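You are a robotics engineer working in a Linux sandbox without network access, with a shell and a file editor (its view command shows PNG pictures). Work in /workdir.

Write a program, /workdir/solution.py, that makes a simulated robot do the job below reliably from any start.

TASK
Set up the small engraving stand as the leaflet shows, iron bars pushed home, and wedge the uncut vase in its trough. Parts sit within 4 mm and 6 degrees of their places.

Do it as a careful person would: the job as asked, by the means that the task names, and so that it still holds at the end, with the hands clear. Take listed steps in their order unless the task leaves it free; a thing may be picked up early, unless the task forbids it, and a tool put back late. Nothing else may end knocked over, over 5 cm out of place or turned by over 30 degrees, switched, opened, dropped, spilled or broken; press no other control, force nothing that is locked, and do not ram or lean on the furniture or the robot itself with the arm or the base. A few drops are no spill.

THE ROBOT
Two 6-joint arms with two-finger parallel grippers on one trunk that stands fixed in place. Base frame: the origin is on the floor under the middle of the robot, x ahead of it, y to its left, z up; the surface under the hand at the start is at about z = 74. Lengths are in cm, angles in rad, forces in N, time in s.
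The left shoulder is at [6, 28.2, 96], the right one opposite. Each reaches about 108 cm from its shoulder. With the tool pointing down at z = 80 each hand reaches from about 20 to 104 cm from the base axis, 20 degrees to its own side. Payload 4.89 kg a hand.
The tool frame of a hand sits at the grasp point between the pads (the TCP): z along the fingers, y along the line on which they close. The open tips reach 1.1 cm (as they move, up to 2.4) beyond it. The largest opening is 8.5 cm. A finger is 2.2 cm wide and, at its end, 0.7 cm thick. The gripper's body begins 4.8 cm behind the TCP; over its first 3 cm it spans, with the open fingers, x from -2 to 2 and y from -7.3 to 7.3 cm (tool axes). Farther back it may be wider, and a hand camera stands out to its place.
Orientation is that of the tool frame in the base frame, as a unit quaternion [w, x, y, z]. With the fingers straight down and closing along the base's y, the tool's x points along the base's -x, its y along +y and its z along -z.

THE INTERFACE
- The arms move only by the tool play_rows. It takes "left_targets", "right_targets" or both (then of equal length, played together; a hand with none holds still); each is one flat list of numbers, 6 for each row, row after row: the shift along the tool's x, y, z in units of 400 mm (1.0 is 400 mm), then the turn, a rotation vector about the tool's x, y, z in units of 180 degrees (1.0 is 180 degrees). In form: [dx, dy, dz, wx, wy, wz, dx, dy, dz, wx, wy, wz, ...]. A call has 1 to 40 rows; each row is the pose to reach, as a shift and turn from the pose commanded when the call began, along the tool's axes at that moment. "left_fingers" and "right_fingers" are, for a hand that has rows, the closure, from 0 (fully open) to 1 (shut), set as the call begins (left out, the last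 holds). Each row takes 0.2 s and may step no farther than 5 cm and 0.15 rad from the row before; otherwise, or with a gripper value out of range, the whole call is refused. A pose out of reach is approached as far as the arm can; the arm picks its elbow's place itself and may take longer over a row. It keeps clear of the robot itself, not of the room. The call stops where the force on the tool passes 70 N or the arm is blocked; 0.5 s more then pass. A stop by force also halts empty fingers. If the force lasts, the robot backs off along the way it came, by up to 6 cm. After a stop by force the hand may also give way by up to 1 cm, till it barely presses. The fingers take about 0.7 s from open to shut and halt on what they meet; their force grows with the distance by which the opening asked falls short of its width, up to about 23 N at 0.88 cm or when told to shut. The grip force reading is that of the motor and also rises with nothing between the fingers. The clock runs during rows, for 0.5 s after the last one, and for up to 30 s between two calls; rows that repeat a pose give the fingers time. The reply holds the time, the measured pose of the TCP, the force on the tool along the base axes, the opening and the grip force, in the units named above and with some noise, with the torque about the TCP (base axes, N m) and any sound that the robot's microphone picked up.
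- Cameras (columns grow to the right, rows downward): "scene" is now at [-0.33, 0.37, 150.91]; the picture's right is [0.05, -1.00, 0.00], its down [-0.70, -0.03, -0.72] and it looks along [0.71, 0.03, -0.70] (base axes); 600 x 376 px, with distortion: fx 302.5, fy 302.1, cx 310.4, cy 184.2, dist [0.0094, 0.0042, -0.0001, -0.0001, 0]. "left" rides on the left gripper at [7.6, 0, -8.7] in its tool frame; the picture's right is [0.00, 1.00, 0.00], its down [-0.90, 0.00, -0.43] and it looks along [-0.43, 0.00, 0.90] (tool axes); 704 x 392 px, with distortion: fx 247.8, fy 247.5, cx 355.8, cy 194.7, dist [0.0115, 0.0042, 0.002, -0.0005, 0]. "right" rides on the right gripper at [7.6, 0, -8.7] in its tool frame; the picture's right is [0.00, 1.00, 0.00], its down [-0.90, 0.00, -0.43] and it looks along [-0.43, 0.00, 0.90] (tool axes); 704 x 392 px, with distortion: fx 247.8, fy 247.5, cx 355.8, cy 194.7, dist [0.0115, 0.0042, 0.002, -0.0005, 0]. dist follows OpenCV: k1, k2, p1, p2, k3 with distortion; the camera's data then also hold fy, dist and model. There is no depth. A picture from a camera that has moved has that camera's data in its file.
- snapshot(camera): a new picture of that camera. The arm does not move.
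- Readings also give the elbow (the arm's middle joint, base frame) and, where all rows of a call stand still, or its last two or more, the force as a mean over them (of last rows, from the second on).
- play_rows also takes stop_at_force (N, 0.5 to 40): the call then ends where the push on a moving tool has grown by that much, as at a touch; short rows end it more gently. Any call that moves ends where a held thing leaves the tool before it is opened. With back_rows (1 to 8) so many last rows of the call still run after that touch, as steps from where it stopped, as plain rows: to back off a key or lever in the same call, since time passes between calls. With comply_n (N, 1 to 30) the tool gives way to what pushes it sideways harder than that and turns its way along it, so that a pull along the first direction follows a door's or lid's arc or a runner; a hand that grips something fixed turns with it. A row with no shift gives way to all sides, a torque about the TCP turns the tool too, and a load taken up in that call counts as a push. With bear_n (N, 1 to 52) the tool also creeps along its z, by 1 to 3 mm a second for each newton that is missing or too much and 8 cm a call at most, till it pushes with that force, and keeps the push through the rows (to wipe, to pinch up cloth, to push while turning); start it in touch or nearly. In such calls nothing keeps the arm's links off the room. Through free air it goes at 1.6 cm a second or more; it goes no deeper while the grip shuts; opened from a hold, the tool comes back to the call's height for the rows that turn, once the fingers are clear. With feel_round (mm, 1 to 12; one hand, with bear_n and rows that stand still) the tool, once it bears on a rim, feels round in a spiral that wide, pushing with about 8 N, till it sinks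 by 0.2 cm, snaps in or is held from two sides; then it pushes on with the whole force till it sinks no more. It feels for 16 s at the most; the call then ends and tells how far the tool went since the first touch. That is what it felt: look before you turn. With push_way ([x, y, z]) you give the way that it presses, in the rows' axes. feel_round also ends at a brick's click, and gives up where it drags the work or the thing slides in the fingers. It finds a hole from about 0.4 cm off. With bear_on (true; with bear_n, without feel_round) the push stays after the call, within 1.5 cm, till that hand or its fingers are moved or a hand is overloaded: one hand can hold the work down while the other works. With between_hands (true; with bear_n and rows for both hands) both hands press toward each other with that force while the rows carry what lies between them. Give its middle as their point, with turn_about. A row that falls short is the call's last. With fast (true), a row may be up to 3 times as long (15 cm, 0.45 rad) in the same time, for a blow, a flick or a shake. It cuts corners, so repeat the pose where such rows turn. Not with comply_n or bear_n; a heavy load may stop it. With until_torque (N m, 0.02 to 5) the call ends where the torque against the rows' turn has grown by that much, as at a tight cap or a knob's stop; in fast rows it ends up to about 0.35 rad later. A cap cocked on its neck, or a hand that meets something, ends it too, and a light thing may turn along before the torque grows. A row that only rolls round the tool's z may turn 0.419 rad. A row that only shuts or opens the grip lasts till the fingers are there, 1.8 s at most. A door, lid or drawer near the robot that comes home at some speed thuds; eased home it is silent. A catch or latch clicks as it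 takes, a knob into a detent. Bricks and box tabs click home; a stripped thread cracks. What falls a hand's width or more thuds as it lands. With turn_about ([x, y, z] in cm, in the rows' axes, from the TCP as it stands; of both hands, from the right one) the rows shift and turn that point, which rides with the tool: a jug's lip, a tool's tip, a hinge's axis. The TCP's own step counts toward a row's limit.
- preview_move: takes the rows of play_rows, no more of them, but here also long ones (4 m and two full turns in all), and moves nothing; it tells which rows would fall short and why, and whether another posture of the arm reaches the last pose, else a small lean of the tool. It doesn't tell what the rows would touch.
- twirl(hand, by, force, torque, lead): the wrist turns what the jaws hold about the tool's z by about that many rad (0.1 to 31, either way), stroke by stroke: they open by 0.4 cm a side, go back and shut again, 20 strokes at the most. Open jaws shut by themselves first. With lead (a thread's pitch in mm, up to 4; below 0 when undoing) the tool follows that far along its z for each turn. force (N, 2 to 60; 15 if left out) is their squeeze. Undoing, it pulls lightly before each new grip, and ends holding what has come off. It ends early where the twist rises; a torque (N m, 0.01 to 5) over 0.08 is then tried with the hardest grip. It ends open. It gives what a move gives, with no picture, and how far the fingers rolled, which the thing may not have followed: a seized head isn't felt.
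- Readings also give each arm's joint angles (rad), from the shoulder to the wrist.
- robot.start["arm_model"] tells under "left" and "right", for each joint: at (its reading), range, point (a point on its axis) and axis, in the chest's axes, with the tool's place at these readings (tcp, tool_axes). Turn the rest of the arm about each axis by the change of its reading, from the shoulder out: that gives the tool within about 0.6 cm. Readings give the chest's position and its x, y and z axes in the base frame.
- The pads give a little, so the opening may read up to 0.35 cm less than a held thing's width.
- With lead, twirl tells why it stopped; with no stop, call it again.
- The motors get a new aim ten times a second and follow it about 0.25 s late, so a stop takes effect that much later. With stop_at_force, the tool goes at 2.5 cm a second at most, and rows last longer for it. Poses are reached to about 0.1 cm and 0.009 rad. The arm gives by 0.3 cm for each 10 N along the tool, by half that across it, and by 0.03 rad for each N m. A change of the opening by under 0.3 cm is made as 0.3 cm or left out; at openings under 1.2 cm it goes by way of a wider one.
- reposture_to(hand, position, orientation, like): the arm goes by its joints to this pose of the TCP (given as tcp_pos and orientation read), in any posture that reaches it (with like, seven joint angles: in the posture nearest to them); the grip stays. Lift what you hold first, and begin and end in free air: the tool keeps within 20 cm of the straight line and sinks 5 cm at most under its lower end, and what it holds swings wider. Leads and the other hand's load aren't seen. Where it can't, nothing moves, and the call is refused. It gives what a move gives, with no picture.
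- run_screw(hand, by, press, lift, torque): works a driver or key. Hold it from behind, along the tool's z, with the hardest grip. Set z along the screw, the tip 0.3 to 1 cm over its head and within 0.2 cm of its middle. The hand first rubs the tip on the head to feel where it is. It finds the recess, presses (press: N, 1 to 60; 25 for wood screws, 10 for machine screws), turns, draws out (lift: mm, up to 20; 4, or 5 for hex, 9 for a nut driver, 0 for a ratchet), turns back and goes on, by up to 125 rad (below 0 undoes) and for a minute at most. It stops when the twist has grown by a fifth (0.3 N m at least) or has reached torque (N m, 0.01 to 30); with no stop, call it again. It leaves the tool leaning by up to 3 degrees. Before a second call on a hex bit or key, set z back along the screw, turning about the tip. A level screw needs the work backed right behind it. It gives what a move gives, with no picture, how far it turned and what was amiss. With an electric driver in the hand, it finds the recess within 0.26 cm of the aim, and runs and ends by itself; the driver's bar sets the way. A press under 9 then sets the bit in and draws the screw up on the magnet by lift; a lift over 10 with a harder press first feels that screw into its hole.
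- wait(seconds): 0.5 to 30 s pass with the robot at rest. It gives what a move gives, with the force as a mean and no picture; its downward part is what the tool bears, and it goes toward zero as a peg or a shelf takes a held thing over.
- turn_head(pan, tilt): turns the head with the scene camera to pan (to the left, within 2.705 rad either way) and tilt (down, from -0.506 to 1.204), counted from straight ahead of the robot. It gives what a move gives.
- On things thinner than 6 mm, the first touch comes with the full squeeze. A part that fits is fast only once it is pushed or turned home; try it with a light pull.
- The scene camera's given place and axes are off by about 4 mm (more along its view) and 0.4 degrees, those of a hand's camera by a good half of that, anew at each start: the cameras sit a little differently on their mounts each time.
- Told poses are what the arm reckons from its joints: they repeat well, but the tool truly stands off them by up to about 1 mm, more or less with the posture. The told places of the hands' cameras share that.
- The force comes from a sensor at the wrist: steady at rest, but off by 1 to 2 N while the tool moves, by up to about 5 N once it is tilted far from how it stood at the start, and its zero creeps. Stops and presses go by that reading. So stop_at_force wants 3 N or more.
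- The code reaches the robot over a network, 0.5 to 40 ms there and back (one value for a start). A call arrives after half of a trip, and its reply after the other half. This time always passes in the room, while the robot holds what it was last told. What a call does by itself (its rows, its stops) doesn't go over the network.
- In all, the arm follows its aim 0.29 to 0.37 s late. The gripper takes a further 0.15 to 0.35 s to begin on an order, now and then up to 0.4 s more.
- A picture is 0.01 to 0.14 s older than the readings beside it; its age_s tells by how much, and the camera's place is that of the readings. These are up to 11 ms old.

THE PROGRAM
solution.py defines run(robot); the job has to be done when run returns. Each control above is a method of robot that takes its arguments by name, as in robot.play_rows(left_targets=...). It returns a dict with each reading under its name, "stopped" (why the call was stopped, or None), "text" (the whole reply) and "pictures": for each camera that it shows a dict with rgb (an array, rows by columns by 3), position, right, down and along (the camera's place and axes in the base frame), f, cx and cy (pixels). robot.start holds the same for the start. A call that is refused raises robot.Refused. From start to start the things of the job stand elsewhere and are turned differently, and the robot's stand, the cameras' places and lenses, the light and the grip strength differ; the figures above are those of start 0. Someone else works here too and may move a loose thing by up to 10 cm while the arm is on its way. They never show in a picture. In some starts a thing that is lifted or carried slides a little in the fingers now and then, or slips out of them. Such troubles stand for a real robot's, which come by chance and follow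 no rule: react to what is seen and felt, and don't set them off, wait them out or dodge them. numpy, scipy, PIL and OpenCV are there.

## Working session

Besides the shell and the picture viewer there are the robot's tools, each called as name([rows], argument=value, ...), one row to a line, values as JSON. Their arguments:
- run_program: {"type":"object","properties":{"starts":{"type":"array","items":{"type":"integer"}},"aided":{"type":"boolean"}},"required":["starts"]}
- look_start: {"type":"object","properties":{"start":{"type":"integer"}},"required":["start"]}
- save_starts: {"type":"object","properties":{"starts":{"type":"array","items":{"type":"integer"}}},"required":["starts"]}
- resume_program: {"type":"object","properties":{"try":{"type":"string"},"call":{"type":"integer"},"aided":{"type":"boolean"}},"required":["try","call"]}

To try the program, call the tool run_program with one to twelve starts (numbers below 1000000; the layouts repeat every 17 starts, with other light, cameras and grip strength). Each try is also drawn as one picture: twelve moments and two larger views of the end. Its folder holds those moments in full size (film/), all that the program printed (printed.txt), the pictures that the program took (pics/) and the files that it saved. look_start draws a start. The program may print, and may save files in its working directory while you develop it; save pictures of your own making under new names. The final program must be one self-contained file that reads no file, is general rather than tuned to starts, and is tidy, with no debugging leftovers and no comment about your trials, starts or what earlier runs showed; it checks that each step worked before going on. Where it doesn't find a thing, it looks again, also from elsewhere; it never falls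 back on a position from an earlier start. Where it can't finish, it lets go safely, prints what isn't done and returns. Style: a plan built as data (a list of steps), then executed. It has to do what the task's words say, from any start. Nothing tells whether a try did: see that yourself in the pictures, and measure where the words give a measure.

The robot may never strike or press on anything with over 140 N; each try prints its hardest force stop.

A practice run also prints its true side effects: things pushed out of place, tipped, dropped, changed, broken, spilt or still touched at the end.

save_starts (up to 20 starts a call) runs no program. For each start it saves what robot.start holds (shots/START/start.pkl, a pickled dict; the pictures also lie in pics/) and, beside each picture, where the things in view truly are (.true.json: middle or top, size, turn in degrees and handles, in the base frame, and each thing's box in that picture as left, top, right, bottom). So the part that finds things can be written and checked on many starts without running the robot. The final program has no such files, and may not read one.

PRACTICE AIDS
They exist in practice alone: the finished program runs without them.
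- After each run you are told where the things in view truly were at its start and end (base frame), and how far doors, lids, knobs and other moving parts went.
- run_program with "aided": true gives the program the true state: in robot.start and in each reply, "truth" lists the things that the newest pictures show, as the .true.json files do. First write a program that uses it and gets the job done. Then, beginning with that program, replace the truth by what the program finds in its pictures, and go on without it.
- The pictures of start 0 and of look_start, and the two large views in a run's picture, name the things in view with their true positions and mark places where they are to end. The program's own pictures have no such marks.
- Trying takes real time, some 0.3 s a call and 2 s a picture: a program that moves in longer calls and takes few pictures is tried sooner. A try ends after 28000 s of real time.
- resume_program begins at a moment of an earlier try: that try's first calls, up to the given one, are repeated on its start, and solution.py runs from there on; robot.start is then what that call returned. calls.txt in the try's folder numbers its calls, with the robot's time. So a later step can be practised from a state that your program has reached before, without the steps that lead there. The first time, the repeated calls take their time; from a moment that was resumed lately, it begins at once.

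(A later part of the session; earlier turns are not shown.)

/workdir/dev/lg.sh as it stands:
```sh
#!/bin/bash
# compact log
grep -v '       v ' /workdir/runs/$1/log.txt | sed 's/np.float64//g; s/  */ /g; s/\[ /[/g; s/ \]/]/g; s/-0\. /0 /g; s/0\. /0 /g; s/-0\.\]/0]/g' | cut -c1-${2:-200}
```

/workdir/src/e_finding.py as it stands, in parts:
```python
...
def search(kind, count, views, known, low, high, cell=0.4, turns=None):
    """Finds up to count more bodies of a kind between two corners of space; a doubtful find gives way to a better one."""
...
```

run_program(starts=[72,73,74,75,76,77,78,79,80,81,82,83], aided=true)

```text
start 72: the program ran to its end; ended at 1228 s after 553 calls; force stops 0; side effects: none; picture: runs/024_start72/film.png
truly, at the start (base frame, cm): stand leg middle [47.9, 15.2, 79.6], turned 179.0 degrees; stand leg middle [73.5, 18.5, 79.6], turned -56.0 degrees; stand leg middle [58.8, 52.5, 79.6], turned 13.0 degrees; stand leg middle [54.2, 35.7, 80.1], turned 48.0 degrees; cross bearer middle [75.2, -2.4, 76.7], turned -36.0 degrees; cross bearer middle [48.5, -0.4, 76.7], turned -4.0 degrees; trough plank middle [65.7, -24.1, 76.1], turned 9.0 degrees; iron bar middle [42.6, 8.5, 74.7], turned 174.0 degrees; iron bar middle [42.6, 37.7, 74.7], turned 16.0 degrees; cleat middle [51.2, -45.2, 77.3], turned 40.0 degrees; uncut vase middle [57.5, -34.5, 77.9], turned -90.0 degrees; wedge middle [44.2, -20.0, 75.4], turned -63.0 degrees; leaflet middle [95.3, 5.2, 87.3], turned -91.0 degrees
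truly, at the end (base frame, cm): stand leg middle [66.0, -3.5, 80.8], turned 179.0 degrees; stand leg middle [66.0, 13.5, 80.8], turned -90.0 degrees; stand leg middle [57.0, 13.5, 80.8], turned 1.0 degrees; stand leg middle [57.0, -3.5, 80.8], turned -1.0 degrees; cross bearer middle [61.5, 13.5, 87.5], turned -90.0 degrees; cross bearer middle [61.4, -3.5, 87.5], turned -91.0 degrees; trough plank middle [61.5, 5.0, 89.3], turned 90.0 degrees; iron bar middle [59.4, -3.5, 88.8], turned -91.0 degrees; iron bar middle [59.5, 13.5, 88.8], turned -89.0 degrees; cleat middle [61.5, 18.6, 92.9], turned 90.0 degrees; uncut vase middle [61.5, 5.1, 93.6], turned 180.0 degrees; wedge middle [61.4, -8.2, 94.0], turned -91.0 degrees
Trouble: the leg slipped out of the fingers
The stand is set up and the vase is wedged in its trough.

start 73: the program ran to its end; ended at 1367 s after 588 calls; force stops 0; side effects: none; picture: runs/024_start73/film.png
truly, at the start (base frame, cm): stand leg middle [49.9, 18.3, 79.6], turned 133.0 degrees; stand leg middle [81.2, 34.2, 75.4], turned 173.0 degrees; stand leg middle [56.3, 20.4, 79.6], turned 85.0 degrees; stand leg middle [60.5, 31.7, 80.1], turned -164.0 degrees; cross bearer middle [51.7, 5.0, 76.7], turned -54.0 degrees; cross bearer middle [51.4, -19.1, 76.7], turned 122.0 degrees; trough plank middle [62.7, -30.3, 76.1], turned 0.0 degrees; iron bar middle [54.2, 41.4, 74.7], turned 62.0 degrees; iron bar middle [62.6, 15.8, 74.7], turned -90.0 degrees; cleat middle [80.8, -18.7, 75.2], turned 159.0 degrees; uncut vase middle [62.5, -39.5, 77.9], turned -90.0 degrees; wedge middle [76.5, -14.5, 75.4], turned -171.0 degrees
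truly, at the end (base frame, cm): stand leg middle [62.0, 8.5, 80.8], turned -180.0 degrees; stand leg middle [62.0, -8.5, 80.8], turned 0.0 degrees; stand leg middle [71.0, -8.5, 80.8], turned 90.0 degrees; stand leg middle [71.0, 8.5, 80.8], turned -180.0 degrees; cross bearer middle [66.5, 8.5, 87.5], turned -90.0 degrees; cross bearer middle [66.5, -8.5, 87.5], turned 90.0 degrees; trough plank middle [66.5, 0.1, 89.3], turned 90.0 degrees; iron bar middle [64.5, 8.5, 88.8], turned -90.0 degrees; iron bar middle [64.4, -8.5, 88.8], turned -91.0 degrees; cleat middle [66.5, 13.7, 92.9], turned -90.0 degrees; uncut vase middle [66.5, 0.3, 93.6], turned 180.0 degrees; wedge middle [66.5, -13.1, 94.0], turned -90.0 degrees
Trouble: the plank did not stay in its place
The stand is set up and the vase is wedged in its trough.

start 74: the program ran to its end; ended at 1259 s after 544 calls; force stops 0; side effects: none; picture: runs/024_start74/film.png
truly, at the start (base frame, cm): stand leg middle [95.0, 23.9, 79.6], turned 168.0 degrees; stand leg middle [89.2, 31.0, 79.6], turned -70.0 degrees; stand leg middle [84.8, -11.8, 79.6], turned 106.0 degrees; stand leg middle [76.6, 8.6, 78.0], turned 90.0 degrees; cross bearer middle [54.1, 4.4, 76.7], turned -4.0 degrees; cross bearer middle [55.1, -11.0, 76.7], turned -19.0 degrees; trough plank middle [82.7, -34.5, 76.1], turned -5.0 degrees; iron bar middle [83.5, 16.4, 74.7], turned -178.0 degrees; iron bar middle [62.2, 16.2, 74.7], turned -73.0 degrees; cleat middle [55.9, -29.3, 77.3], turned -168.0 degrees; uncut vase middle [67.5, -44.5, 77.9], turned -90.0 degrees; wedge middle [60.4, -22.4, 75.4], turned -14.0 degrees
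truly, at the end (base frame, cm): stand leg middle [67.0, -13.5, 80.8], turned 180.0 degrees; stand leg middle [67.0, 3.5, 80.8], turned 0.0 degrees; stand leg middle [76.0, -13.5, 80.8], turned 90.0 degrees; stand leg middle [76.0, 3.5, 80.8], turned -180.0 degrees; cross bearer middle [71.5, -13.5, 87.5], turned 90.0 degrees; cross bearer middle [71.4, 3.5, 87.5], turned -90.0 degrees; trough plank middle [71.4, -5.0, 89.3], turned 90.0 degrees; iron bar middle [69.4, 3.5, 88.8], turned -89.0 degrees; iron bar middle [69.5, -13.5, 88.8], turned 90.0 degrees; cleat middle [71.3, 8.5, 92.9], turned -90.0 degrees; uncut vase middle [71.4, -4.8, 93.6], turned -180.0 degrees; wedge middle [71.5, -18.2, 94.0], turned -90.0 degrees
Trouble: the bearer slipped out of the fingers
Trouble: the bar slipped out of the fingers
The stand is set up and the vase is wedged in its trough.

start 75: the program ran to its end; ended at 1234 s after 522 calls; force stops 0; side effects: none; picture: runs/024_start75/film.png
truly, at the start (base frame, cm): stand leg middle [83.0, 37.0, 79.6], turned 15.0 degrees; stand leg middle [70.0, -5.8, 79.6], turned -91.0 degrees; stand leg middle [57.8, 41.7, 79.6], turned 113.0 degrees; stand leg middle [74.9, 28.0, 79.6], turned -177.0 degrees; cross bearer middle [46.2, 5.9, 76.7], turned 146.0 degrees; cross bearer middle [47.1, -9.3, 76.7], turned 178.0 degrees; trough plank middle [59.8, -31.3, 76.1], turned 2.0 degrees; iron bar middle [46.9, 37.8, 74.9], turned -135.0 degrees; iron bar middle [52.9, 26.4, 76.0], turned -90.0 degrees; cleat middle [54.4, -18.6, 77.3], turned -51.0 degrees; uncut vase middle [57.5, -39.5, 77.9], turned -90.0 degrees; wedge middle [74.9, 8.6, 75.4], turned 138.0 degrees; leaflet middle [92.2, -7.6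, 87.3], turned -91.0 degrees
truly, at the end (base frame, cm): stand leg middle [66.0, -8.5, 80.8], turned 0.0 degrees; stand leg middle [57.0, -8.5, 80.8], turned 0.0 degrees; stand leg middle [57.0, 8.5, 80.8], turned 90.0 degrees; stand leg middle [66.0, 8.5, 80.8], turned 180.0 degrees; cross bearer middle [61.6, 8.5, 87.5], turned 90.0 degrees; cross bearer middle [61.5, -8.5, 87.5], turned 90.0 degrees; trough plank middle [61.5, 0.0, 89.3], turned 90.0 degrees; iron bar middle [59.4, -8.5, 88.8], turned -90.0 degrees; iron bar middle [59.5, 8.5, 88.8], turned -90.0 degrees; cleat middle [61.5, 13.6, 92.9], turned -89.0 degrees; uncut vase middle [61.5, 0.2, 93.6], turned 180.0 degrees; wedge middle [61.5, -13.2, 94.0], turned -90.0 degrees
Trouble: the wedge slipped out of the fingers
Trouble: the leg slipped out of the fingers
The stand is set up and the vase is wedged in its trough.

start 76: the program ran to its end; ended at 1213 s after 551 calls; force stops 0; side effects: none; picture: runs/024_start76/film.png
truly, at the start (base frame, cm): stand leg middle [61.2, 32.4, 79.6], turned -6.0 degrees; stand leg middle [53.0, -7.8, 79.6], turned 0.0 degrees; stand leg middle [86.5, -11.1, 79.6], turned -116.0 degrees; stand leg middle [85.2, 31.9, 79.6], turned 158.0 degrees; cross bearer middle [58.8, -7.6, 76.7], turned -6.0 degrees; cross bearer middle [59.4, -26.6, 76.7], turned 31.0 degrees; trough plank middle [72.0, -39.1, 76.1], turned -3.0 degrees; iron bar middle [62.8, 21.6, 76.0], turned -90.0 degrees; iron bar middle [65.1, 11.4, 74.7], turned -88.0 degrees; cleat middle [76.6, -25.9, 77.3], turned 43.0 degrees; uncut vase middle [67.5, -49.5, 77.9], turned -90.0 degrees; wedge middle [83.6, -22.2, 75.4], turned -88.0 degrees
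truly, at the end (base frame, cm): stand leg middle [67.0, -1.5, 80.8], turned 0.0 degrees; stand leg middle [76.0, -1.5, 80.8], turned 0.0 degrees; stand leg middle [76.0, -18.5, 80.8], turned 0.0 degrees; stand leg middle [67.0, -18.4, 80.8], turned -180.0 degrees; cross bearer middle [71.5, -1.5, 87.5], turned -90.0 degrees; cross bearer middle [71.5, -18.4, 87.5], turned 89.0 degrees; trough plank middle [71.5, -9.9, 89.3], turned -91.0 degrees; iron bar middle [69.5, -1.5, 88.8], turned -90.0 degrees; iron bar middle [69.4, -18.4, 88.8], turned -91.0 degrees; cleat middle [71.6, 3.6, 92.9], turned -91.0 degrees; uncut vase middle [71.5, -9.8, 93.6], turned 179.0 degrees; wedge middle [71.4, -23.1, 94.0], turned -90.0 degrees
The stand is set up and the vase is wedged in its trough.

start 77: the program ran to its end; ended at 1180 s after 517 calls; force stops 0; side effects: none; picture: runs/024_start77/film.png
truly, at the start (base frame, cm): stand leg middle [75.5, 26.3, 76.7], turned -180.0 degrees; stand leg middle [58.8, 23.7, 79.6], turned -62.0 degrees; stand leg middle [90.8, 7.7, 79.6], turned 161.0 degrees; stand leg middle [71.0, 15.1, 79.6], turned 75.0 degrees; cross bearer middle [63.1, 10.6, 76.7], turned 31.0 degrees; cross bearer middle [68.7, -21.9, 76.7], turned -154.0 degrees; trough plank middle [82.1, -32.6, 76.1], turned 1.0 degrees; iron bar middle [60.1, -7.1, 74.7], turned 175.0 degrees; iron bar middle [87.3, 23.3, 74.7], turned -168.0 degrees; cleat middle [90.3, 1.2, 77.3], turned 108.0 degrees; uncut vase middle [72.5, -44.5, 77.9], turned -90.0 degrees; wedge middle [90.2, -6.6, 75.4], turned 18.0 degrees
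truly, at the end (base frame, cm): stand leg middle [72.0, -13.5, 80.8], turned 0.0 degrees; stand leg middle [81.0, -13.4, 80.8], turned -90.0 degrees; stand leg middle [72.0, 3.5, 80.8], turned -180.0 degrees; stand leg middle [81.0, 3.5, 80.8], turned 90.0 degrees; cross bearer middle [76.5, 3.6, 87.5], turned 90.0 degrees; cross bearer middle [76.5, -13.5, 87.5], turned -90.0 degrees; trough plank middle [76.5, -5.0, 89.3], turned 90.0 degrees; iron bar middle [74.4, 3.6, 88.8], turned -90.0 degrees; iron bar middle [74.4, -13.5, 88.8], turned -90.0 degrees; cleat middle [76.6, 8.6, 92.9], turned 90.0 degrees; uncut vase middle [76.5, -4.8, 93.6], turned 180.0 degrees; wedge middle [76.4, -18.1, 94.0], turned -90.0 degrees
Trouble: the leg slipped out of the fingers
The stand is set up and the vase is wedged in its trough.

start 78: the program ran to its end; ended at 1150 s after 509 calls; force stops 0; side effects: none; picture: runs/024_start78/film.png
truly, at the start (base frame, cm): stand leg middle [82.2, 39.9, 79.6], turned 106.0 degrees; stand leg middle [58.2, 13.4, 79.6], turned -48.0 degrees; stand leg middle [59.8, 19.9, 79.6], turned 100.0 degrees; stand leg middle [67.2, 24.8, 79.6], turned 120.0 degrees; cross bearer middle [85.8, 8.7, 76.7], turned -178.0 degrees; cross bearer middle [56.8, -5.6, 76.7], turned 128.0 degrees; trough plank middle [68.4, -26.8, 76.1], turned -2.0 degrees; iron bar middle [52.6, 36.6, 74.7], turned 178.0 degrees; iron bar middle [67.6, 47.5, 74.7], turned -90.0 degrees; cleat middle [56.9, -14.1, 77.3], turned 71.0 degrees; uncut vase middle [67.5, -34.5, 77.9], turned -90.0 degrees; wedge middle [87.0, -2.0, 75.4], turned 124.0 degrees
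truly, at the end (base frame, cm): stand leg middle [76.0, -3.5, 80.8], turned 90.0 degrees; stand leg middle [67.0, -3.5, 80.8], turned -90.0 degrees; stand leg middle [67.0, 13.5, 80.8], turned -180.0 degrees; stand leg middle [76.0, 13.5, 80.8], turned 90.0 degrees; cross bearer middle [71.5, -3.5, 87.5], turned -90.0 degrees; cross bearer middle [71.5, 13.5, 87.5], turned 90.0 degrees; trough plank middle [71.4, 4.9, 89.3], turned 90.0 degrees; iron bar middle [69.3, -3.5, 88.8], turned -90.0 degrees; iron bar middle [69.4, 13.5, 88.8], turned -90.0 degrees; cleat middle [71.4, 18.5, 92.9], turned 90.0 degrees; uncut vase middle [71.4, 5.1, 93.6], turned 180.0 degrees; wedge middle [71.4, -8.3, 94.0], turned -91.0 degrees
Trouble: the bearer is not where it was
The stand is set up and the vase is wedged in its trough.

start 79: the program ran to its end; ended at 1066 s after 474 calls; force stops 0; side effects: none; picture: runs/024_start79/film.png
truly, at the start (base frame, cm): stand leg middle [56.1, 11.8, 79.6], turned 99.0 degrees; stand leg middle [59.1, 26.6, 80.1], turned -138.0 degrees; stand leg middle [71.9, 9.0, 77.9], turned 90.0 degrees; stand leg middle [57.2, 21.1, 80.1], turned 43.0 degrees; cross bearer middle [79.8, 18.5, 76.7], turned -16.0 degrees; cross bearer middle [49.5, 0.0, 76.7], turned 172.0 degrees; trough plank middle [69.5, -33.4, 76.1], turned -174.0 degrees; iron bar middle [67.6, 39.9, 74.7], turned -43.0 degrees; iron bar middle [56.2, -4.5, 74.7], turned -176.0 degrees; cleat middle [52.8, -22.7, 77.3], turned 85.0 degrees; uncut vase middle [62.5, -44.5, 77.9], turned -90.0 degrees; wedge middle [80.6, -22.1, 75.4], turned 88.0 degrees
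truly, at the end (base frame, cm): stand leg middle [71.0, -13.4, 80.8], turned 0.0 degrees; stand leg middle [62.0, 3.5, 80.8], turned -180.0 degrees; stand leg middle [71.0, 3.5, 80.8], turned 179.0 degrees; stand leg middle [62.0, -13.5, 80.8], turned 90.0 degrees; cross bearer middle [66.5, -13.5, 87.5], turned -90.0 degrees; cross bearer middle [66.5, 3.5, 87.5], turned -90.0 degrees; trough plank middle [66.4, -4.9, 89.3], turned -90.0 degrees; iron bar middle [64.4, -13.5, 88.8], turned -90.0 degrees; iron bar middle [64.4, 3.5, 88.8], turned -89.0 degrees; cleat middle [66.5, 8.7, 92.9], turned 91.0 degrees; uncut vase middle [66.4, -4.8, 93.6], turned 180.0 degrees; wedge middle [66.4, -18.2, 94.0], turned -90.0 degrees
Trouble: the right hand did not get where it was sent
The stand is set up and the vase is wedged in its trough.

start 80: the program ran to its end; ended at 1100 s after 471 calls; force stops 0; side effects: none; picture: runs/024_start80/film.png
truly, at the start (base frame, cm): stand leg middle [88.0, 25.5, 79.6], turned -172.0 degrees; stand leg middle [85.9, -1.7, 79.6], turned 47.0 degrees; stand leg middle [93.2, -0.9, 79.6], turned 165.0 degrees; stand leg middle [61.3, 22.2, 79.6], turned -158.0 degrees; cross bearer middle [64.2, 5.5, 76.7], turned 178.0 degrees; cross bearer middle [63.0, -14.9, 76.7], turned 74.0 degrees; trough plank middle [73.6, -29.8, 76.1], turned 7.0 degrees; iron bar middle [66.3, 38.1, 74.9], turned -138.0 degrees; iron bar middle [70.6, 16.8, 74.7], turned 92.0 degrees; cleat middle [57.5, -0.8, 77.3], turned -151.0 degrees; uncut vase middle [72.5, -39.5, 77.9], turned -90.0 degrees; wedge middle [91.8, -12.0, 75.4], turned -48.0 degrees
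truly, at the end (base frame, cm): stand leg middle [72.0, 8.5, 80.8], turned 180.0 degrees; stand leg middle [81.0, -8.5, 80.8], turned 0.0 degrees; stand leg middle [72.0, -8.5, 80.8], turned -180.0 degrees; stand leg middle [81.0, 8.5, 80.8], turned -180.0 degrees; cross bearer middle [76.5, 8.5, 87.5], turned 90.0 degrees; cross bearer middle [76.6, -8.5, 87.5], turned 90.0 degrees; trough plank middle [76.6, -0.1, 89.3], turned 90.0 degrees; iron bar middle [74.5, 8.4, 88.8], turned -89.0 degrees; iron bar middle [74.4, -8.5, 88.8], turned -90.0 degrees; cleat middle [76.5, 13.5, 92.9], turned -90.0 degrees; uncut vase middle [76.6, 0.1, 93.6], turned -180.0 degrees; wedge middle [76.6, -13.3, 94.0], turned -90.0 degrees
The stand is set up and the vase is wedged in its trough.

start 81: the program ran to its end; ended at 1118 s after 421 calls; force stops 0; side effects: none; picture: runs/024_start81/film.png
truly, at the start (base frame, cm): stand leg middle [81.0, 10.2, 79.6], turned -166.0 degrees; stand leg middle [75.7, 8.1, 79.6], turned -154.0 degrees; stand leg middle [79.2, 40.8, 79.6], turned -53.0 degrees; stand leg middle [82.0, 31.9, 79.6], turned -31.0 degrees; cross bearer middle [53.6, 8.7, 76.7], turned -174.0 degrees; cross bearer middle [51.3, -9.6, 76.7], turned -7.0 degrees; trough plank middle [67.4, -24.4, 76.1], turned -6.0 degrees; iron bar middle [55.6, 25.6, 74.7], turned 105.0 degrees; iron bar middle [60.7, 46.1, 74.7], turned -43.0 degrees; cleat middle [85.1, -2.0, 77.3], turned 158.0 degrees; uncut vase middle [62.5, -34.5, 77.9], turned -90.0 degrees; wedge middle [61.2, -9.6, 75.4], turned 101.0 degrees
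truly, at the end (base frame, cm): stand leg middle [62.0, 13.5, 80.8], turned -180.0 degrees; stand leg middle [62.0, -3.5, 80.8], turned -90.0 degrees; stand leg middle [71.0, 13.5, 80.8], turned -90.0 degrees; stand leg middle [71.0, -3.5, 80.8], turned 0.0 degrees; cross bearer middle [66.5, 13.5, 87.5], turned -90.0 degrees; cross bearer middle [66.5, -3.5, 87.5], turned -90.0 degrees; trough plank middle [66.5, 4.9, 89.3], turned -90.0 degrees; iron bar middle [64.4, -3.5, 88.8], turned -90.0 degrees; iron bar middle [64.4, 13.5, 88.8], turned -90.0 degrees; cleat middle [66.6, 18.6, 92.9], turned 90.0 degrees; uncut vase middle [66.5, 5.2, 93.6], turned 180.0 degrees; wedge middle [66.5, -8.2, 94.0], turned -90.0 degrees
The stand is set up and the vase is wedged in its trough.

start 82: the program ran to its end; ended at 1247 s after 553 calls; force stops 0; side effects: none; picture: runs/024_start82/film.png
truly, at the start (base frame, cm): stand leg middle [74.9, 17.1, 79.6], turned 46.0 degrees; stand leg middle [74.7, 23.4, 79.6], turned -172.0 degrees; stand leg middle [55.8, 15.0, 75.4], turned -6.0 degrees; stand leg middle [38.6, -8.3, 79.6], turned 15.0 degrees; cross bearer middle [44.5, -9.7, 76.7], turned -9.0 degrees; cross bearer middle [40.9, -23.0, 76.7], turned 87.0 degrees; trough plank middle [63.5, -42.6, 76.1], turned 0.0 degrees; iron bar middle [49.3, 21.5, 74.7], turned -76.0 degrees; iron bar middle [48.0, 3.6, 74.7], turned -97.0 degrees; cleat middle [39.8, -35.1, 77.3], turned -142.0 degrees; uncut vase middle [52.5, -54.5, 77.9], turned -90.0 degrees; wedge middle [45.9, -31.0, 75.4], turned -85.0 degrees; leaflet middle [82.6, -9.4, 87.3], turned -104.0 degrees
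truly, at the end (base frame, cm): stand leg middle [52.0, -6.5, 80.8], turned 90.0 degrees; stand leg middle [61.0, -6.5, 80.8], turned -90.0 degrees; stand leg middle [52.0, -23.5, 80.8], turned -90.0 degrees; stand leg middle [61.0, -23.5, 80.8], turned 0.0 degrees; cross bearer middle [56.5, -6.5, 87.5], turned -90.0 degrees; cross bearer middle [56.5, -23.5, 87.5], turned 90.0 degrees; trough plank middle [56.4, -15.0, 89.3], turned 90.0 degrees; iron bar middle [54.4, -23.5, 88.8], turned -90.0 degrees; iron bar middle [54.4, -6.5, 88.8], turned -90.0 degrees; cleat middle [56.4, -1.4, 92.9], turned -90.0 degrees; uncut vase middle [56.4, -14.8, 93.6], turned -180.0 degrees; wedge middle [56.4, -28.2, 94.0], turned -90.0 degrees
Trouble: the bearer is not where it was
The stand is set up and the vase is wedged in its trough.

start 83: the program ran to its end; ended at 1179 s after 520 calls; force stops 0; side effects: none; picture: runs/024_start83/film.png
truly, at the start (base frame, cm): stand leg middle [50.8, 23.3, 79.6], turned 48.0 degrees; stand leg middle [74.3, 12.2, 79.6], turned 0.0 degrees; stand leg middle [57.4, 45.4, 79.6], turned 47.0 degrees; stand leg middle [72.7, 50.3, 79.6], turned 17.0 degrees; cross bearer middle [47.0, 3.6, 76.7], turned 30.0 degrees; cross bearer middle [53.8, -12.4, 76.7], turned 10.0 degrees; trough plank middle [58.9, -24.5, 76.1], turned -1.0 degrees; iron bar middle [52.9, 36.6, 76.0], turned -90.0 degrees; iron bar middle [52.9, 31.4, 76.0], turned -90.0 degrees; cleat middle [74.4, 1.1, 77.3], turned 174.0 degrees; uncut vase middle [57.5, -34.5, 77.9], turned -90.0 degrees; wedge middle [45.2, -11.5, 75.4], turned -131.0 degrees; leaflet middle [92.9, 11.6, 87.3], turned -75.0 degrees; polished show vase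 middle [102.5, 61.0, 94.0], turned -90.0 degrees
truly, at the end (base frame, cm): stand leg middle [57.0, -3.5, 80.8], turned 90.0 degrees; stand leg middle [66.0, -3.5, 80.8], turned 0.0 degrees; stand leg middle [57.0, 13.5, 80.8], turned 0.0 degrees; stand leg middle [66.0, 13.5, 80.8], turned -1.0 degrees; cross bearer middle [61.6, 13.5, 87.5], turned 90.0 degrees; cross bearer middle [61.6, -3.5, 87.5], turned -90.0 degrees; trough plank middle [61.5, 4.9, 89.3], turned 90.0 degrees; iron bar middle [59.5, -3.5, 88.8], turned -91.0 degrees; iron bar middle [59.5, 13.5, 88.8], turned -89.0 degrees; cleat middle [61.5, 18.6, 92.9], turned -90.0 degrees; uncut vase middle [61.5, 5.3, 93.6], turned 180.0 degrees; wedge middle [61.5, -8.3, 94.0], turned -90.0 degrees
Trouble: the bearer is not where it was
The stand is set up and the vase is wedged in its trough.
```

```bash
cd /workdir; dev/lg.sh 024_start73 200 | grep -B12 -A12 "TROUBLE" | grep -v "shown \(vase\|wedge\|cleat\|bar\)" | cut -c1-190; echo ======; dev/lg.sh 024_start79 200 | grep -B7 -A3 "TROUBLE" | cut -c1-230; for s in 72 73 74 75 76 77 78 79 80 81 82 83; do echo "== $s"; dev/lg.sh 024_start$s 130 | grep "SNAG\|edge out\|press \|FLIP\|push \|touched\|stopped" | grep -v "left the tool" | sed 's/ \[.*//; s/pushed//' | cut -d' ' -f1,3- | tr '\n' ';'; echo; done
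```

```text
[65 494|121] hover plank moved 0.08
[65 494|121] shown plank 0.74 0.48 err[0.03 0.05 0.02]
[65 501|121] gripped gap 5.59 of 5.60 [0.02 0.05 -0.04] [0.1 -0.6 -0.7 0.05 0.02 0.03] False
[65 508|121] carried [0.2 -1. -3.6 0.15 0 0.01]
[65 512|121] watch True [-26.98 -0.02 12.63]
[67 512|122] sight 1 [-0.04 0.01 0.03] [0.1 -0.2 0.1] ['err[-0.01 0.02 -0.01]', 'err[-0.03 -0.01 -0.01]']
[67 512|122] shown plank 0.73 0.45 err[-0.09 -0.04 0.08]
[67 520|122] insert plank (0, 0) left [0.02 -0.01 -0.09] [0.4 -0.1 -2.1 -0.1 -0.06 0.03]
[69 520|122] holds 0.73 198.5
[69 522|122] opened [0.3 -1.2 -0.5 0.19 0.04 0.]
[71 527|122] in place plank [0.05 0.1 0.9] [-3.7 1.6 -0.1]
[71 527|122] shown plank 0.69 0.38 err[0.02 0.01 0.08]
[71 527|122] TROUBLE Trouble('the plank did not stay in its place') 
[86 595|127] shown plank 0.57 0.32 err[0.04 0.04 0.06]
[86 595|128] in place right bearer [-0.12 0.04 1.32] [-3.8 5.7 -0.2]
[86 595|128] shown bearer 0.86 0.42 err[-0.05 0.05 -0.01]
[86 595|129] in place left bearer [-0.03 0 0.04] [-0.1 0.2 0]
[86 595|129] shown bearer 0.85 0.40 err[-0.05 0.01 0.02]
[86 595|129] in place front right leg [-0.07 0.03 0.14] [0 0.2 1.5]
[86 595|129] shown leg 0.88 0.31 err[-0.1 0.04 0.11]
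======
[129 914|119] touched, left 1.45 [3.1 -2.4 2.8 0.56 0.26 -0.39]
[129 917|119] insert wedge (0, 0) left [0.03 -0.01 0.] [3.6 -2.6 3.5 0.65 0.27 -0.39]
[131 917|119] holds 0.83 23.1
[131 919|119] opened [3.2 -2.8 3.6 0.64 0.33 -0.41]
[133 924|119] in place wedge [-0.09 0.01 -0.03] [0 0.1 -0.4]
[133 924|119] shown wedge 0.83 0.57 err[-0.05 0.14 -0.08]
[133 929|120] stopped right stopped in row 22 (left hand): the arm was blocked (arm near the other arm); the commanded pose is now the measured one [33.97 -37.99 118.34] [-0.1 -0.5 0.4 0.06 -0.02 -0.0
[133 929|120] TROUBLE Trouble('the right hand did not get where it was sent') 
[148 1001|121] in place wedge [-0.08 -0.07 0.13] [0.1 0 0.]
[148 1001|122] shown wedge 0.84 0.52 err[-0.04 0.06 0.08]
[148 1001|123] in place vase [-0.04 -0.09 0.02] [-0.7 -0.4 -0.1]
== 72
[93 push left bar  4.17 of 4.15;[115 push right bar  3.98 of 4.02;[170 push right bar  0.94 of 1.01;
== 73
[108 touched, left 0.25;[108 touched, left 0.23;[112 push left bar  4.06 of 4.08;[134 push right bar  3.89 of 3.87;[149 push left bar  0.31 of 0.24;
== 74
[33 touched, left 1.34;[33 touched, left 1.32;[81 touched, left 0.57;[81 touched, left 0.56;[103 push left bar  3.83 of 3.78;[141 push right bar  3.97 of 3.90;[159 touched, left 1.42;
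== 75
[103 touched, left 8.45;[103 touched, left 8.44;[109 push left bar  3.80 of 3.80;[131 push right bar  4.03 of 4.04;
== 76
[72 push left bar  3.79 of 3.86;[94 push right bar  3.95 of 4.00;[126 touched, left 1.54;[126 touched, left 1.56;[128 touched, left 1.69;[128 touched, left 1.67;[130 touched, left 1.88;[130 touched, left 1.88;[151 push left bar  0.28 of 0.23;[166 push right bar  0.36 of 0.33;
== 77
[50 touched, left 1.48;[50 touched, left 1.48;[52 touched, left 1.40;[66 touched, left 1.24;[98 push left bar  4.00 of 3.96;[120 push right bar  3.95 of 3.93;[152 touched, left 2.02;[152 touched, left 2.02;[154 touched, left 1.49;
== 78
[29 touched, left 1.36;[87 touched, left 0.13;[91 push left bar  3.95 of 3.96;[113 push right bar  3.94 of 3.94;[128 push left bar  0.35 of 0.32;
== 79
[36 touched, left 1.35;[75 push left bar  3.99 of 3.95;[97 push right bar  3.95 of 3.95;[129 touched, left 1.45;[133 stopped right stopped in row 22 (left hand): the arm was blocked (arm near the other arm); the commanded pose is now;
== 80
[45 touched, left 1.41;[45 touched, left 1.33;[86 push left bar  3.72 of 3.74;[108 push right bar  3.88 of 3.90;[126 touched, left 1.44;[140 touched, left 1.53;
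== 81
[72 push left bar  3.82 of 3.84;[94 push right bar  4.12 of 4.16;[112 touched, left 1.44;
== 82
[96 push left bar  3.88 of 3.87;[118 push right bar  3.95 of 3.91;[133 push left bar  0.38 of 0.30;[165 touched, left 1.55;[165 touched, left 1.51;[167 touched, left 1.53;[167 touched, left 1.51;[169 touched, left 1.72;[169 touched, left 1.72;
== 83
[86 touched, left 0.55;[86 touched, left 0.50;[92 push left bar  3.79 of 3.86;[121 push right bar  -1.65 of 0.36;[136 push right bar  3.38 of 3.29;
```

View /workdir/runs/024_start73/film.png

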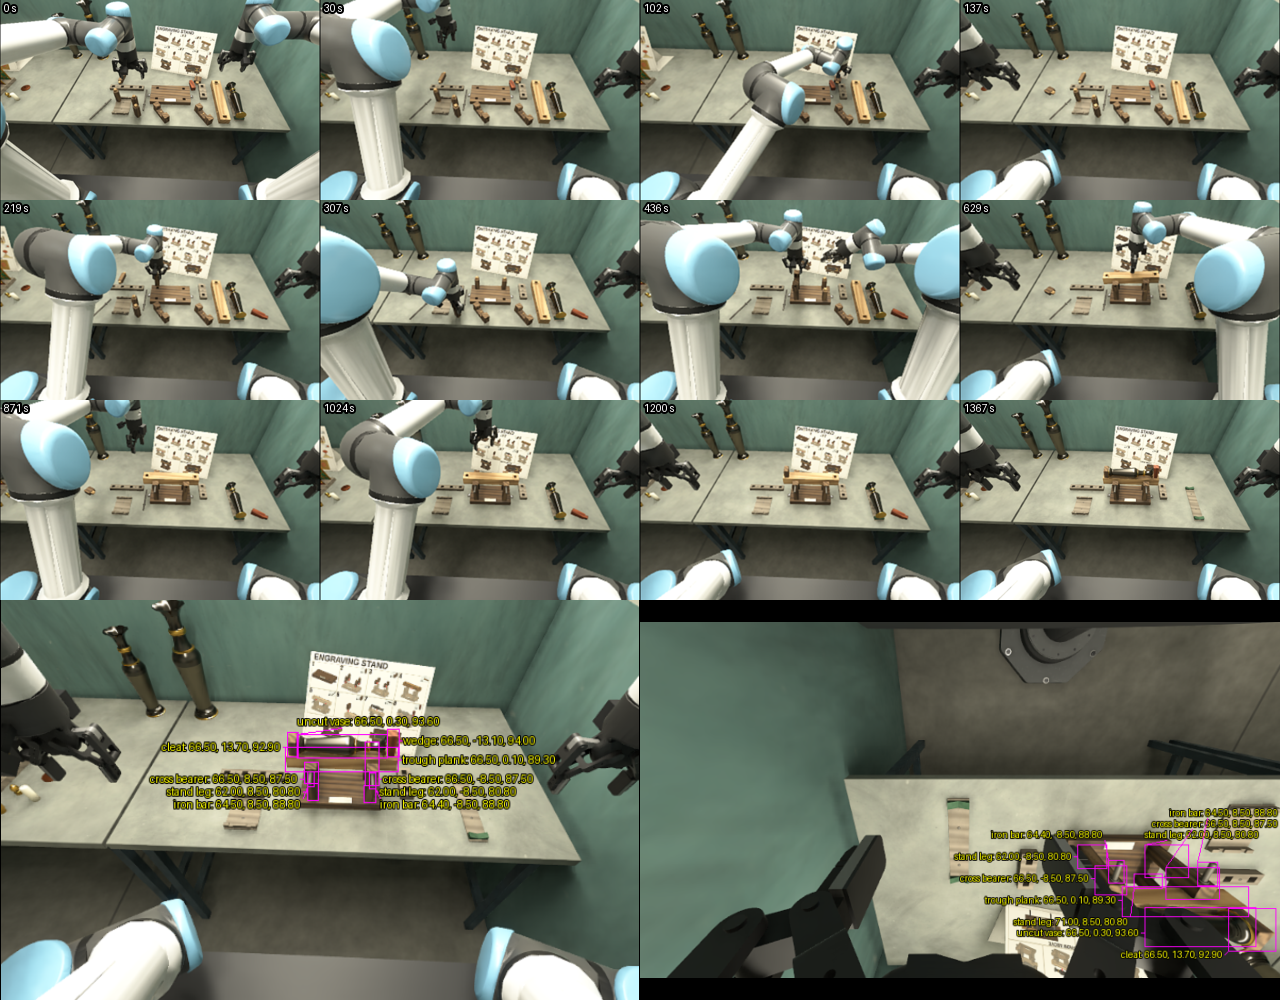

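```bash
cd /workdir && dev/lg.sh 024_start83 170 | awk '/^\[11[2-9] |^\[12[0-9] |^\[13[0-6] /' | grep -v "shown \(vase\|wedge\|cleat\|plank\)\|survey\|hover" | cut -c1-150; echo =====; dev/lg.sh 024_start76 170 | awk '/^\[12[3-9] |^\[13[0-6] /' | grep -v "touched\|hover"| cut -c1-150; echo ====; dev/lg.sh 024_start82 170 | awk '/^\[16[2-9] |^\[17[0-5] /' | grep -v "touched\|hover"| cut -c1-150
```

```text
[112 721|130] holds 0.83 190.5
[112 723|130] opened [-0.1 0 0.4 -0.03 0 0.01]
[114 728|131] in place plank [0.03 -0.07 0.05] [0 -0.3 -0.1]
[114 736|133] right bar left cost 3.3 from [52.8 36.7 76.1] tilt 0 -> 0 w 1.0 open 3.0 at [0 -1. -2.3]
[115 742|133] shown bar 0.86 0.44 err[-0.06 0.14 0.1]
[115 750|133] gripped gap 0.96 of 1.00 [0.01 -0.02 -0.02] [0.1 -3.5 0.7 -0.11 -0.05 -0.02] False
[115 758|133] carried [-0.7 0.1 0.2 -0.04 -0.06 0.]
[115 761|133] watch True [4.22 -24.95 11.68]
[117 761|134] sight 1 [0.08 0.04 -0.05] [0.1 -0.3 -0.3] ['err[0.02 0.16 -0.04]']
[117 761|134] shown bar 0.68 0.41 err[0.05 0.06 0.1]
[117 778|134] insert right bar (0, 0) left [-0.01 -0.05 -0.07] [-1.8 -0.6 3. -0.04 -0.07 -0.05]
[119 778|134] holds 0.62 11.0
[119 780|134] opened [-0.7 0.3 1. -0.08 -0.1 0.]
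[121 785|134] in place right bar [-0.36 0.03 0.04] [-0.2 0.4 -0.4]
[121 785|134] shown bar 0.75 0.34 err[3.56 0 0.01]
[121 798|135] push right bar pushed -1.65 of 0.36 [-0.7 -0.2 5.2 -0.14 0.12 -0.02]
[136 867|139] in place right bar [-3.29 -0.04 0.09] [0.1 0.2 0]
[136 867|139] shown bar 0.72 0.43 err[0.04 0.03 0.05]
[136 867|139] in place left bar [0.02 -0.04 0.08] [0.1 0.2 0.5]
[136 867|140] shown bar 0.71 0.39 err[0.06 0.03 0.06]
[136 867|140] in place plank [0.04 -0.07 0.05] [0 0 0]
[136 887|141] push right bar pushed 3.38 of 3.29 [-0.3 0.5 -0.2 -0.08 0.03 0.]
=====
[123 828|109] in place vase [0.05 0.02 0.08] [-1.1 -0.1 -0.6]
[123 828|109] shown vase 0.69 0.26 err[0.03 0.04 0.08]
[123 838|109] wedge right cost 5.2 from [83.6 -22.2 75.4] tilt 40 -> 50 w 2.8 open 4.8 at [-0.4 0 3.4]
[124 844|109] shown wedge 0.67 0.65 err[-0.07 0.03 0]
[124 852|109] gripped gap 2.81 of 2.80 [0.03 0.03 0.03] [1.3 -0.7 0.5 0 0.15 0.11] False
[124 860|110] carried [-2.5 1.2 -1.9 -0.2 -0.25 0.3]
[124 869|111] watch True [-19.49 16.1 12.61]
[126 869|111] sight 1 [0.07 -0.03 0.02] [-3.4 -0.9 0.4] ['err[0.02 -0.02 0]']
[126 869|111] shown wedge 0.79 0.48 err[0.09 -0.02 -0.03]
[126 877|111] insert wedge (0, 0) left [-0.04 0.19 -1.54] [-1.7 -0.1 -1. -0.44 -0.19 0.19]
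[128 880|112] sight 1 [0.01 0.04 0.13] [0.6 -0.4 0] ['err[0.03 -0.01 0]']
[128 880|112] shown wedge 0.80 0.49 err[0.04 -0.03 0.1]
[128 888|112] insert wedge (0, 0) left [0 0.05 -1.68] [-2.7 0.8 -1.7 -0.29 -0.29 0.29]
[130 891|112] sight 1 [0.05 -0.04 -0.02] [-0.4 -0.6 0.3] ['err[0.03 -0.01 0]']
[130 891|112] shown wedge 0.82 0.52 err[0.01 -0.05 0.04]
[130 899|112] insert wedge (0.2, 0) left [0 -0.07 -1.88] [-1.9 0.3 -0.8 -0.23 -0.29 0.25]
[132 902|113] sight 1 [0.08 -0.03 -0.03] [-0.2 -1. 0.1] ['err[0.03 -0.01 0.]']
[132 902|113] shown wedge 0.80 0.51 err[0.12 -0.02 -0.01]
[132 911|113] insert wedge (-0.2, 0) left [0 0.05 -0.13] [-2.1 1.3 0.5 -0.31 -0.38 0.34]
[134 911|113] holds 0.74 11.6
[134 913|113] opened [-2.5 0.7 -1.6 -0.19 -0.27 0.27]
[136 918|113] in place wedge [-0.18 0.08 0.14] [-0.6 -0.6 0.]
[136 918|113] shown wedge 0.79 0.58 err[-0.07 0.07 0.14]
====
[162 1090|202] in place vase [0.07 0.13 -0.03] [-1.2 -0.3 -0.2]
[162 1090|203] shown vase 0.70 0.30 err[-0.06 0.04 -0.07]
[162 1101|203] wedge right cost 5.1 from [57.2 -67.2 75.4] tilt 40 -> 50 w 2.8 open 4.8 at [-0.4 0 3.4]
[163 1107|203] shown wedge 0.90 0.80 err[-0.07 0 0]
[163 1115|203] gripped gap 2.81 of 2.80 [-0.07 -0.01 0.03] [0.4 -0.1 0.4 -0.01 0.02 -0.03] False
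[163 1126|203] carried [0.7 0.1 0.4 0.12 0.1 -0.12]
[163 1132|205] watch True [-19.4 16.06 12.41]
[165 1132|205] sight 1 [-0.04 0.1 0.01] [-1.6 0.1 0.3] ['err[-0.08 0.03 -0.04]']
[165 1132|205] shown wedge 0.84 0.60 err[-0.03 -0.07 -0.05]
[165 1140|205] insert wedge (0, 0) left [-0.03 0.05 -1.51] [1.1 -1.1 -0.5 -0.01 0.08 -0.13]
[167 1143|205] sight 1 [-0.01 -0.08 -0.04] [-0.3 0.1 0.1] ['err[-0.09 0.03 -0.04]']
[167 1143|205] shown wedge 0.82 0.60 err[-0.01 -0.02 -0.07]
[167 1151|205] insert wedge (0, 0) left [-0.03 0.01 -1.5] [0.6 -0.1 0.3 0.02 0.1 -0.1]
[169 1154|205] sight 1 [0 -0.08 -0.03] [-1.2 -0.2 0.1] ['err[-0.08 0.03 -0.04]']
[169 1154|205] shown wedge 0.84 0.64 err[0.07 -0.09 -0.12]
[169 1162|205] insert wedge (0.2, 0) left [0.03 -0.05 -1.72] [0.7 -0.4 0.6 0.03 0.08 -0.11]
[171 1165|205] sight 1 [0.01 -0.02 0.01] [0.2 -0.2 -0.1] ['err[-0.08 0.03 -0.04]']
[171 1165|205] shown wedge 0.84 0.64 err[0 -0.11 -0.09]
[171 1174|205] insert wedge (-0.2, 0) left [0 0.02 0.02] [1.3 -0.6 1.2 0.07 0.02 -0.08]
[173 1174|206] holds 0.80 11.4
[173 1176|206] opened [0.7 -0.4 1.1 0.16 0.09 -0.09]
[175 1181|206] in place wedge [-0.13 -0.03 0.08] [-0.6 -0.4 -0.4]
[175 1181|206] shown wedge 0.84 0.66 err[-0.09 0 0.03]
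```

```bash
cd /workdir && cat > /tmp/ins.py <<'E'
import re,glob,numpy as np,collections
S=collections.defaultdict(list)
num=lambda s:np.array([float(x) for x in s.split()])
for d in sorted(glob.glob('runs/018_start*')+glob.glob('runs/024_start*')):
    car=None;t=[]
    for l in open(d+'/log.txt'):
        m=re.search(r'carried \[(.*)\]',l)
        if m: car=num(m[1]);t=[]
        m=re.search(r'touched, left ([\d.]+) \[(.*)\]',l)
        if m: t.append((float(m[1]),num(m[2])))
        m=re.search(r'insert (.*) \((.*)\) left \[(.*)\] \[(.*)\]',l)
        if m:
            k=m[1].split()[-1]; left=num(m[3]); ok=np.linalg.norm(left)<.4
            S[k].append((d[-2:],m[2],ok,t and t[0][0],(num(m[4])-car)[:2].round(1),t and (t[0][1]-car)[:2].round(1))); t=[]
for k,v in S.items():
    first=[x for x in v if x[1]=='0, 0']; ok=[x for x in first if x[2]]
    print(k,'n',len(first),'ok',len(ok),'touched',sum(bool(x[3]) for x in first),'mean dF when in',np.mean([x[4] for x in ok],0).round(2),'mean dF at touch',np.mean([x[5] for x in first if x[3]] or [0],0).round(2))
    if k in('wedge','cleat'): print('   ',[(x[0],x[1],int(x[2]),x[3],x[5].tolist()) for x in v if x[3] and x[0]!='61'])
E
python /tmp/ins.py; grep -h "in place \(wedge\|cleat\|vase\)" runs/024_*/log.txt | sed 's/.*in place //; s/\[/ /g; s/\]/ /g' | awk '{n[$1]++; x[$1]+=$2; y[$1]+=$3; z[$1]+=$4} END{for(k in n) print k,n[k],x[k]/n[k],y[k]/n[k],z[k]/n[k]}'
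```

```text
leg n 105 ok 92 touched 21 mean dF when in [-0.06  0.03] mean dF at touch [-0.31  0.04]
bearer n 50 ok 49 touched 1 mean dF when in [ 0.04 -0.08] mean dF at touch [-1.5  0.4]
plank n 26 ok 26 touched 0 mean dF when in [-0.1  0.2] mean dF at touch 0.0
bar n 50 ok 47 touched 5 mean dF when in [-0.69 -0.12] mean dF at touch [ 0.18 -0.02]
cleat n 24 ok 22 touched 7 mean dF when in [0.1 0.1] mean dF at touch [0.24 0.69]
    [('67', '0, 0', 1, 1.38, [-0.7, 0.0]), ('68', '0, 0', 1, 1.45, [-0.7, 1.5]), ('74', '0, 0', 1, 1.42, [0.9, -0.3]), ('80', '0, 0', 1, 1.44, [0.2, 1.9]), ('81', '0, 0', 1, 1.44, [0.2, 0.3])]
vase n 22 ok 22 touched 0 mean dF when in [ 0.23 -0.28] mean dF at touch 0.0
wedge n 26 ok 19 touched 11 mean dF when in [-0.05 -0.37] mean dF at touch [-0.03 -0.21]
    [('63', '0, 0', 1, 1.54, [-0.2, -0.4]), ('68', '0, 0', 0, 1.39, [0.4, 0.8]), ('68', '0, 0', 0, 1.45, [0.9, 0.0]), ('68', '0.2, 0', 0, 1.69, [0.3, 0.5]), ('68', '-0.2, 0', 0, 1.51, [0.8, 0.7]), ('76', '0, 0', 0, 1.54, [0.3, -0.2]), ('76', '0, 0', 0, 1.69, [-0.1, -0.7]), ('76', '0.2, 0', 0, 1.88, [0.6, -0.6]), ('77', '0, 0', 0, 2.02, [0.1, -0.1]), ('77', '0, 0', 1, 1.49, [-0.3, -0.6]), ('79', '0, 0', 1, 1.45, [0.0, 0.4]), ('80', '0, 0', 1, 1.53, [-1.2, 0.2]), ('82', '0, 0', 0, 1.55, [0.0, -0.5]), ('82', '0, 0', 0, 1.53, [-0.2, -1.2]), ('82', '0.2, 0', 0, 1.72, [-0.1, -0.3])]
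wedge 30 -0.0816667 -0.013 0.0983333
vase 30 0.008 0.0203333 0.017
cleat 30 0.00233333 -0.0353333 0.002
```

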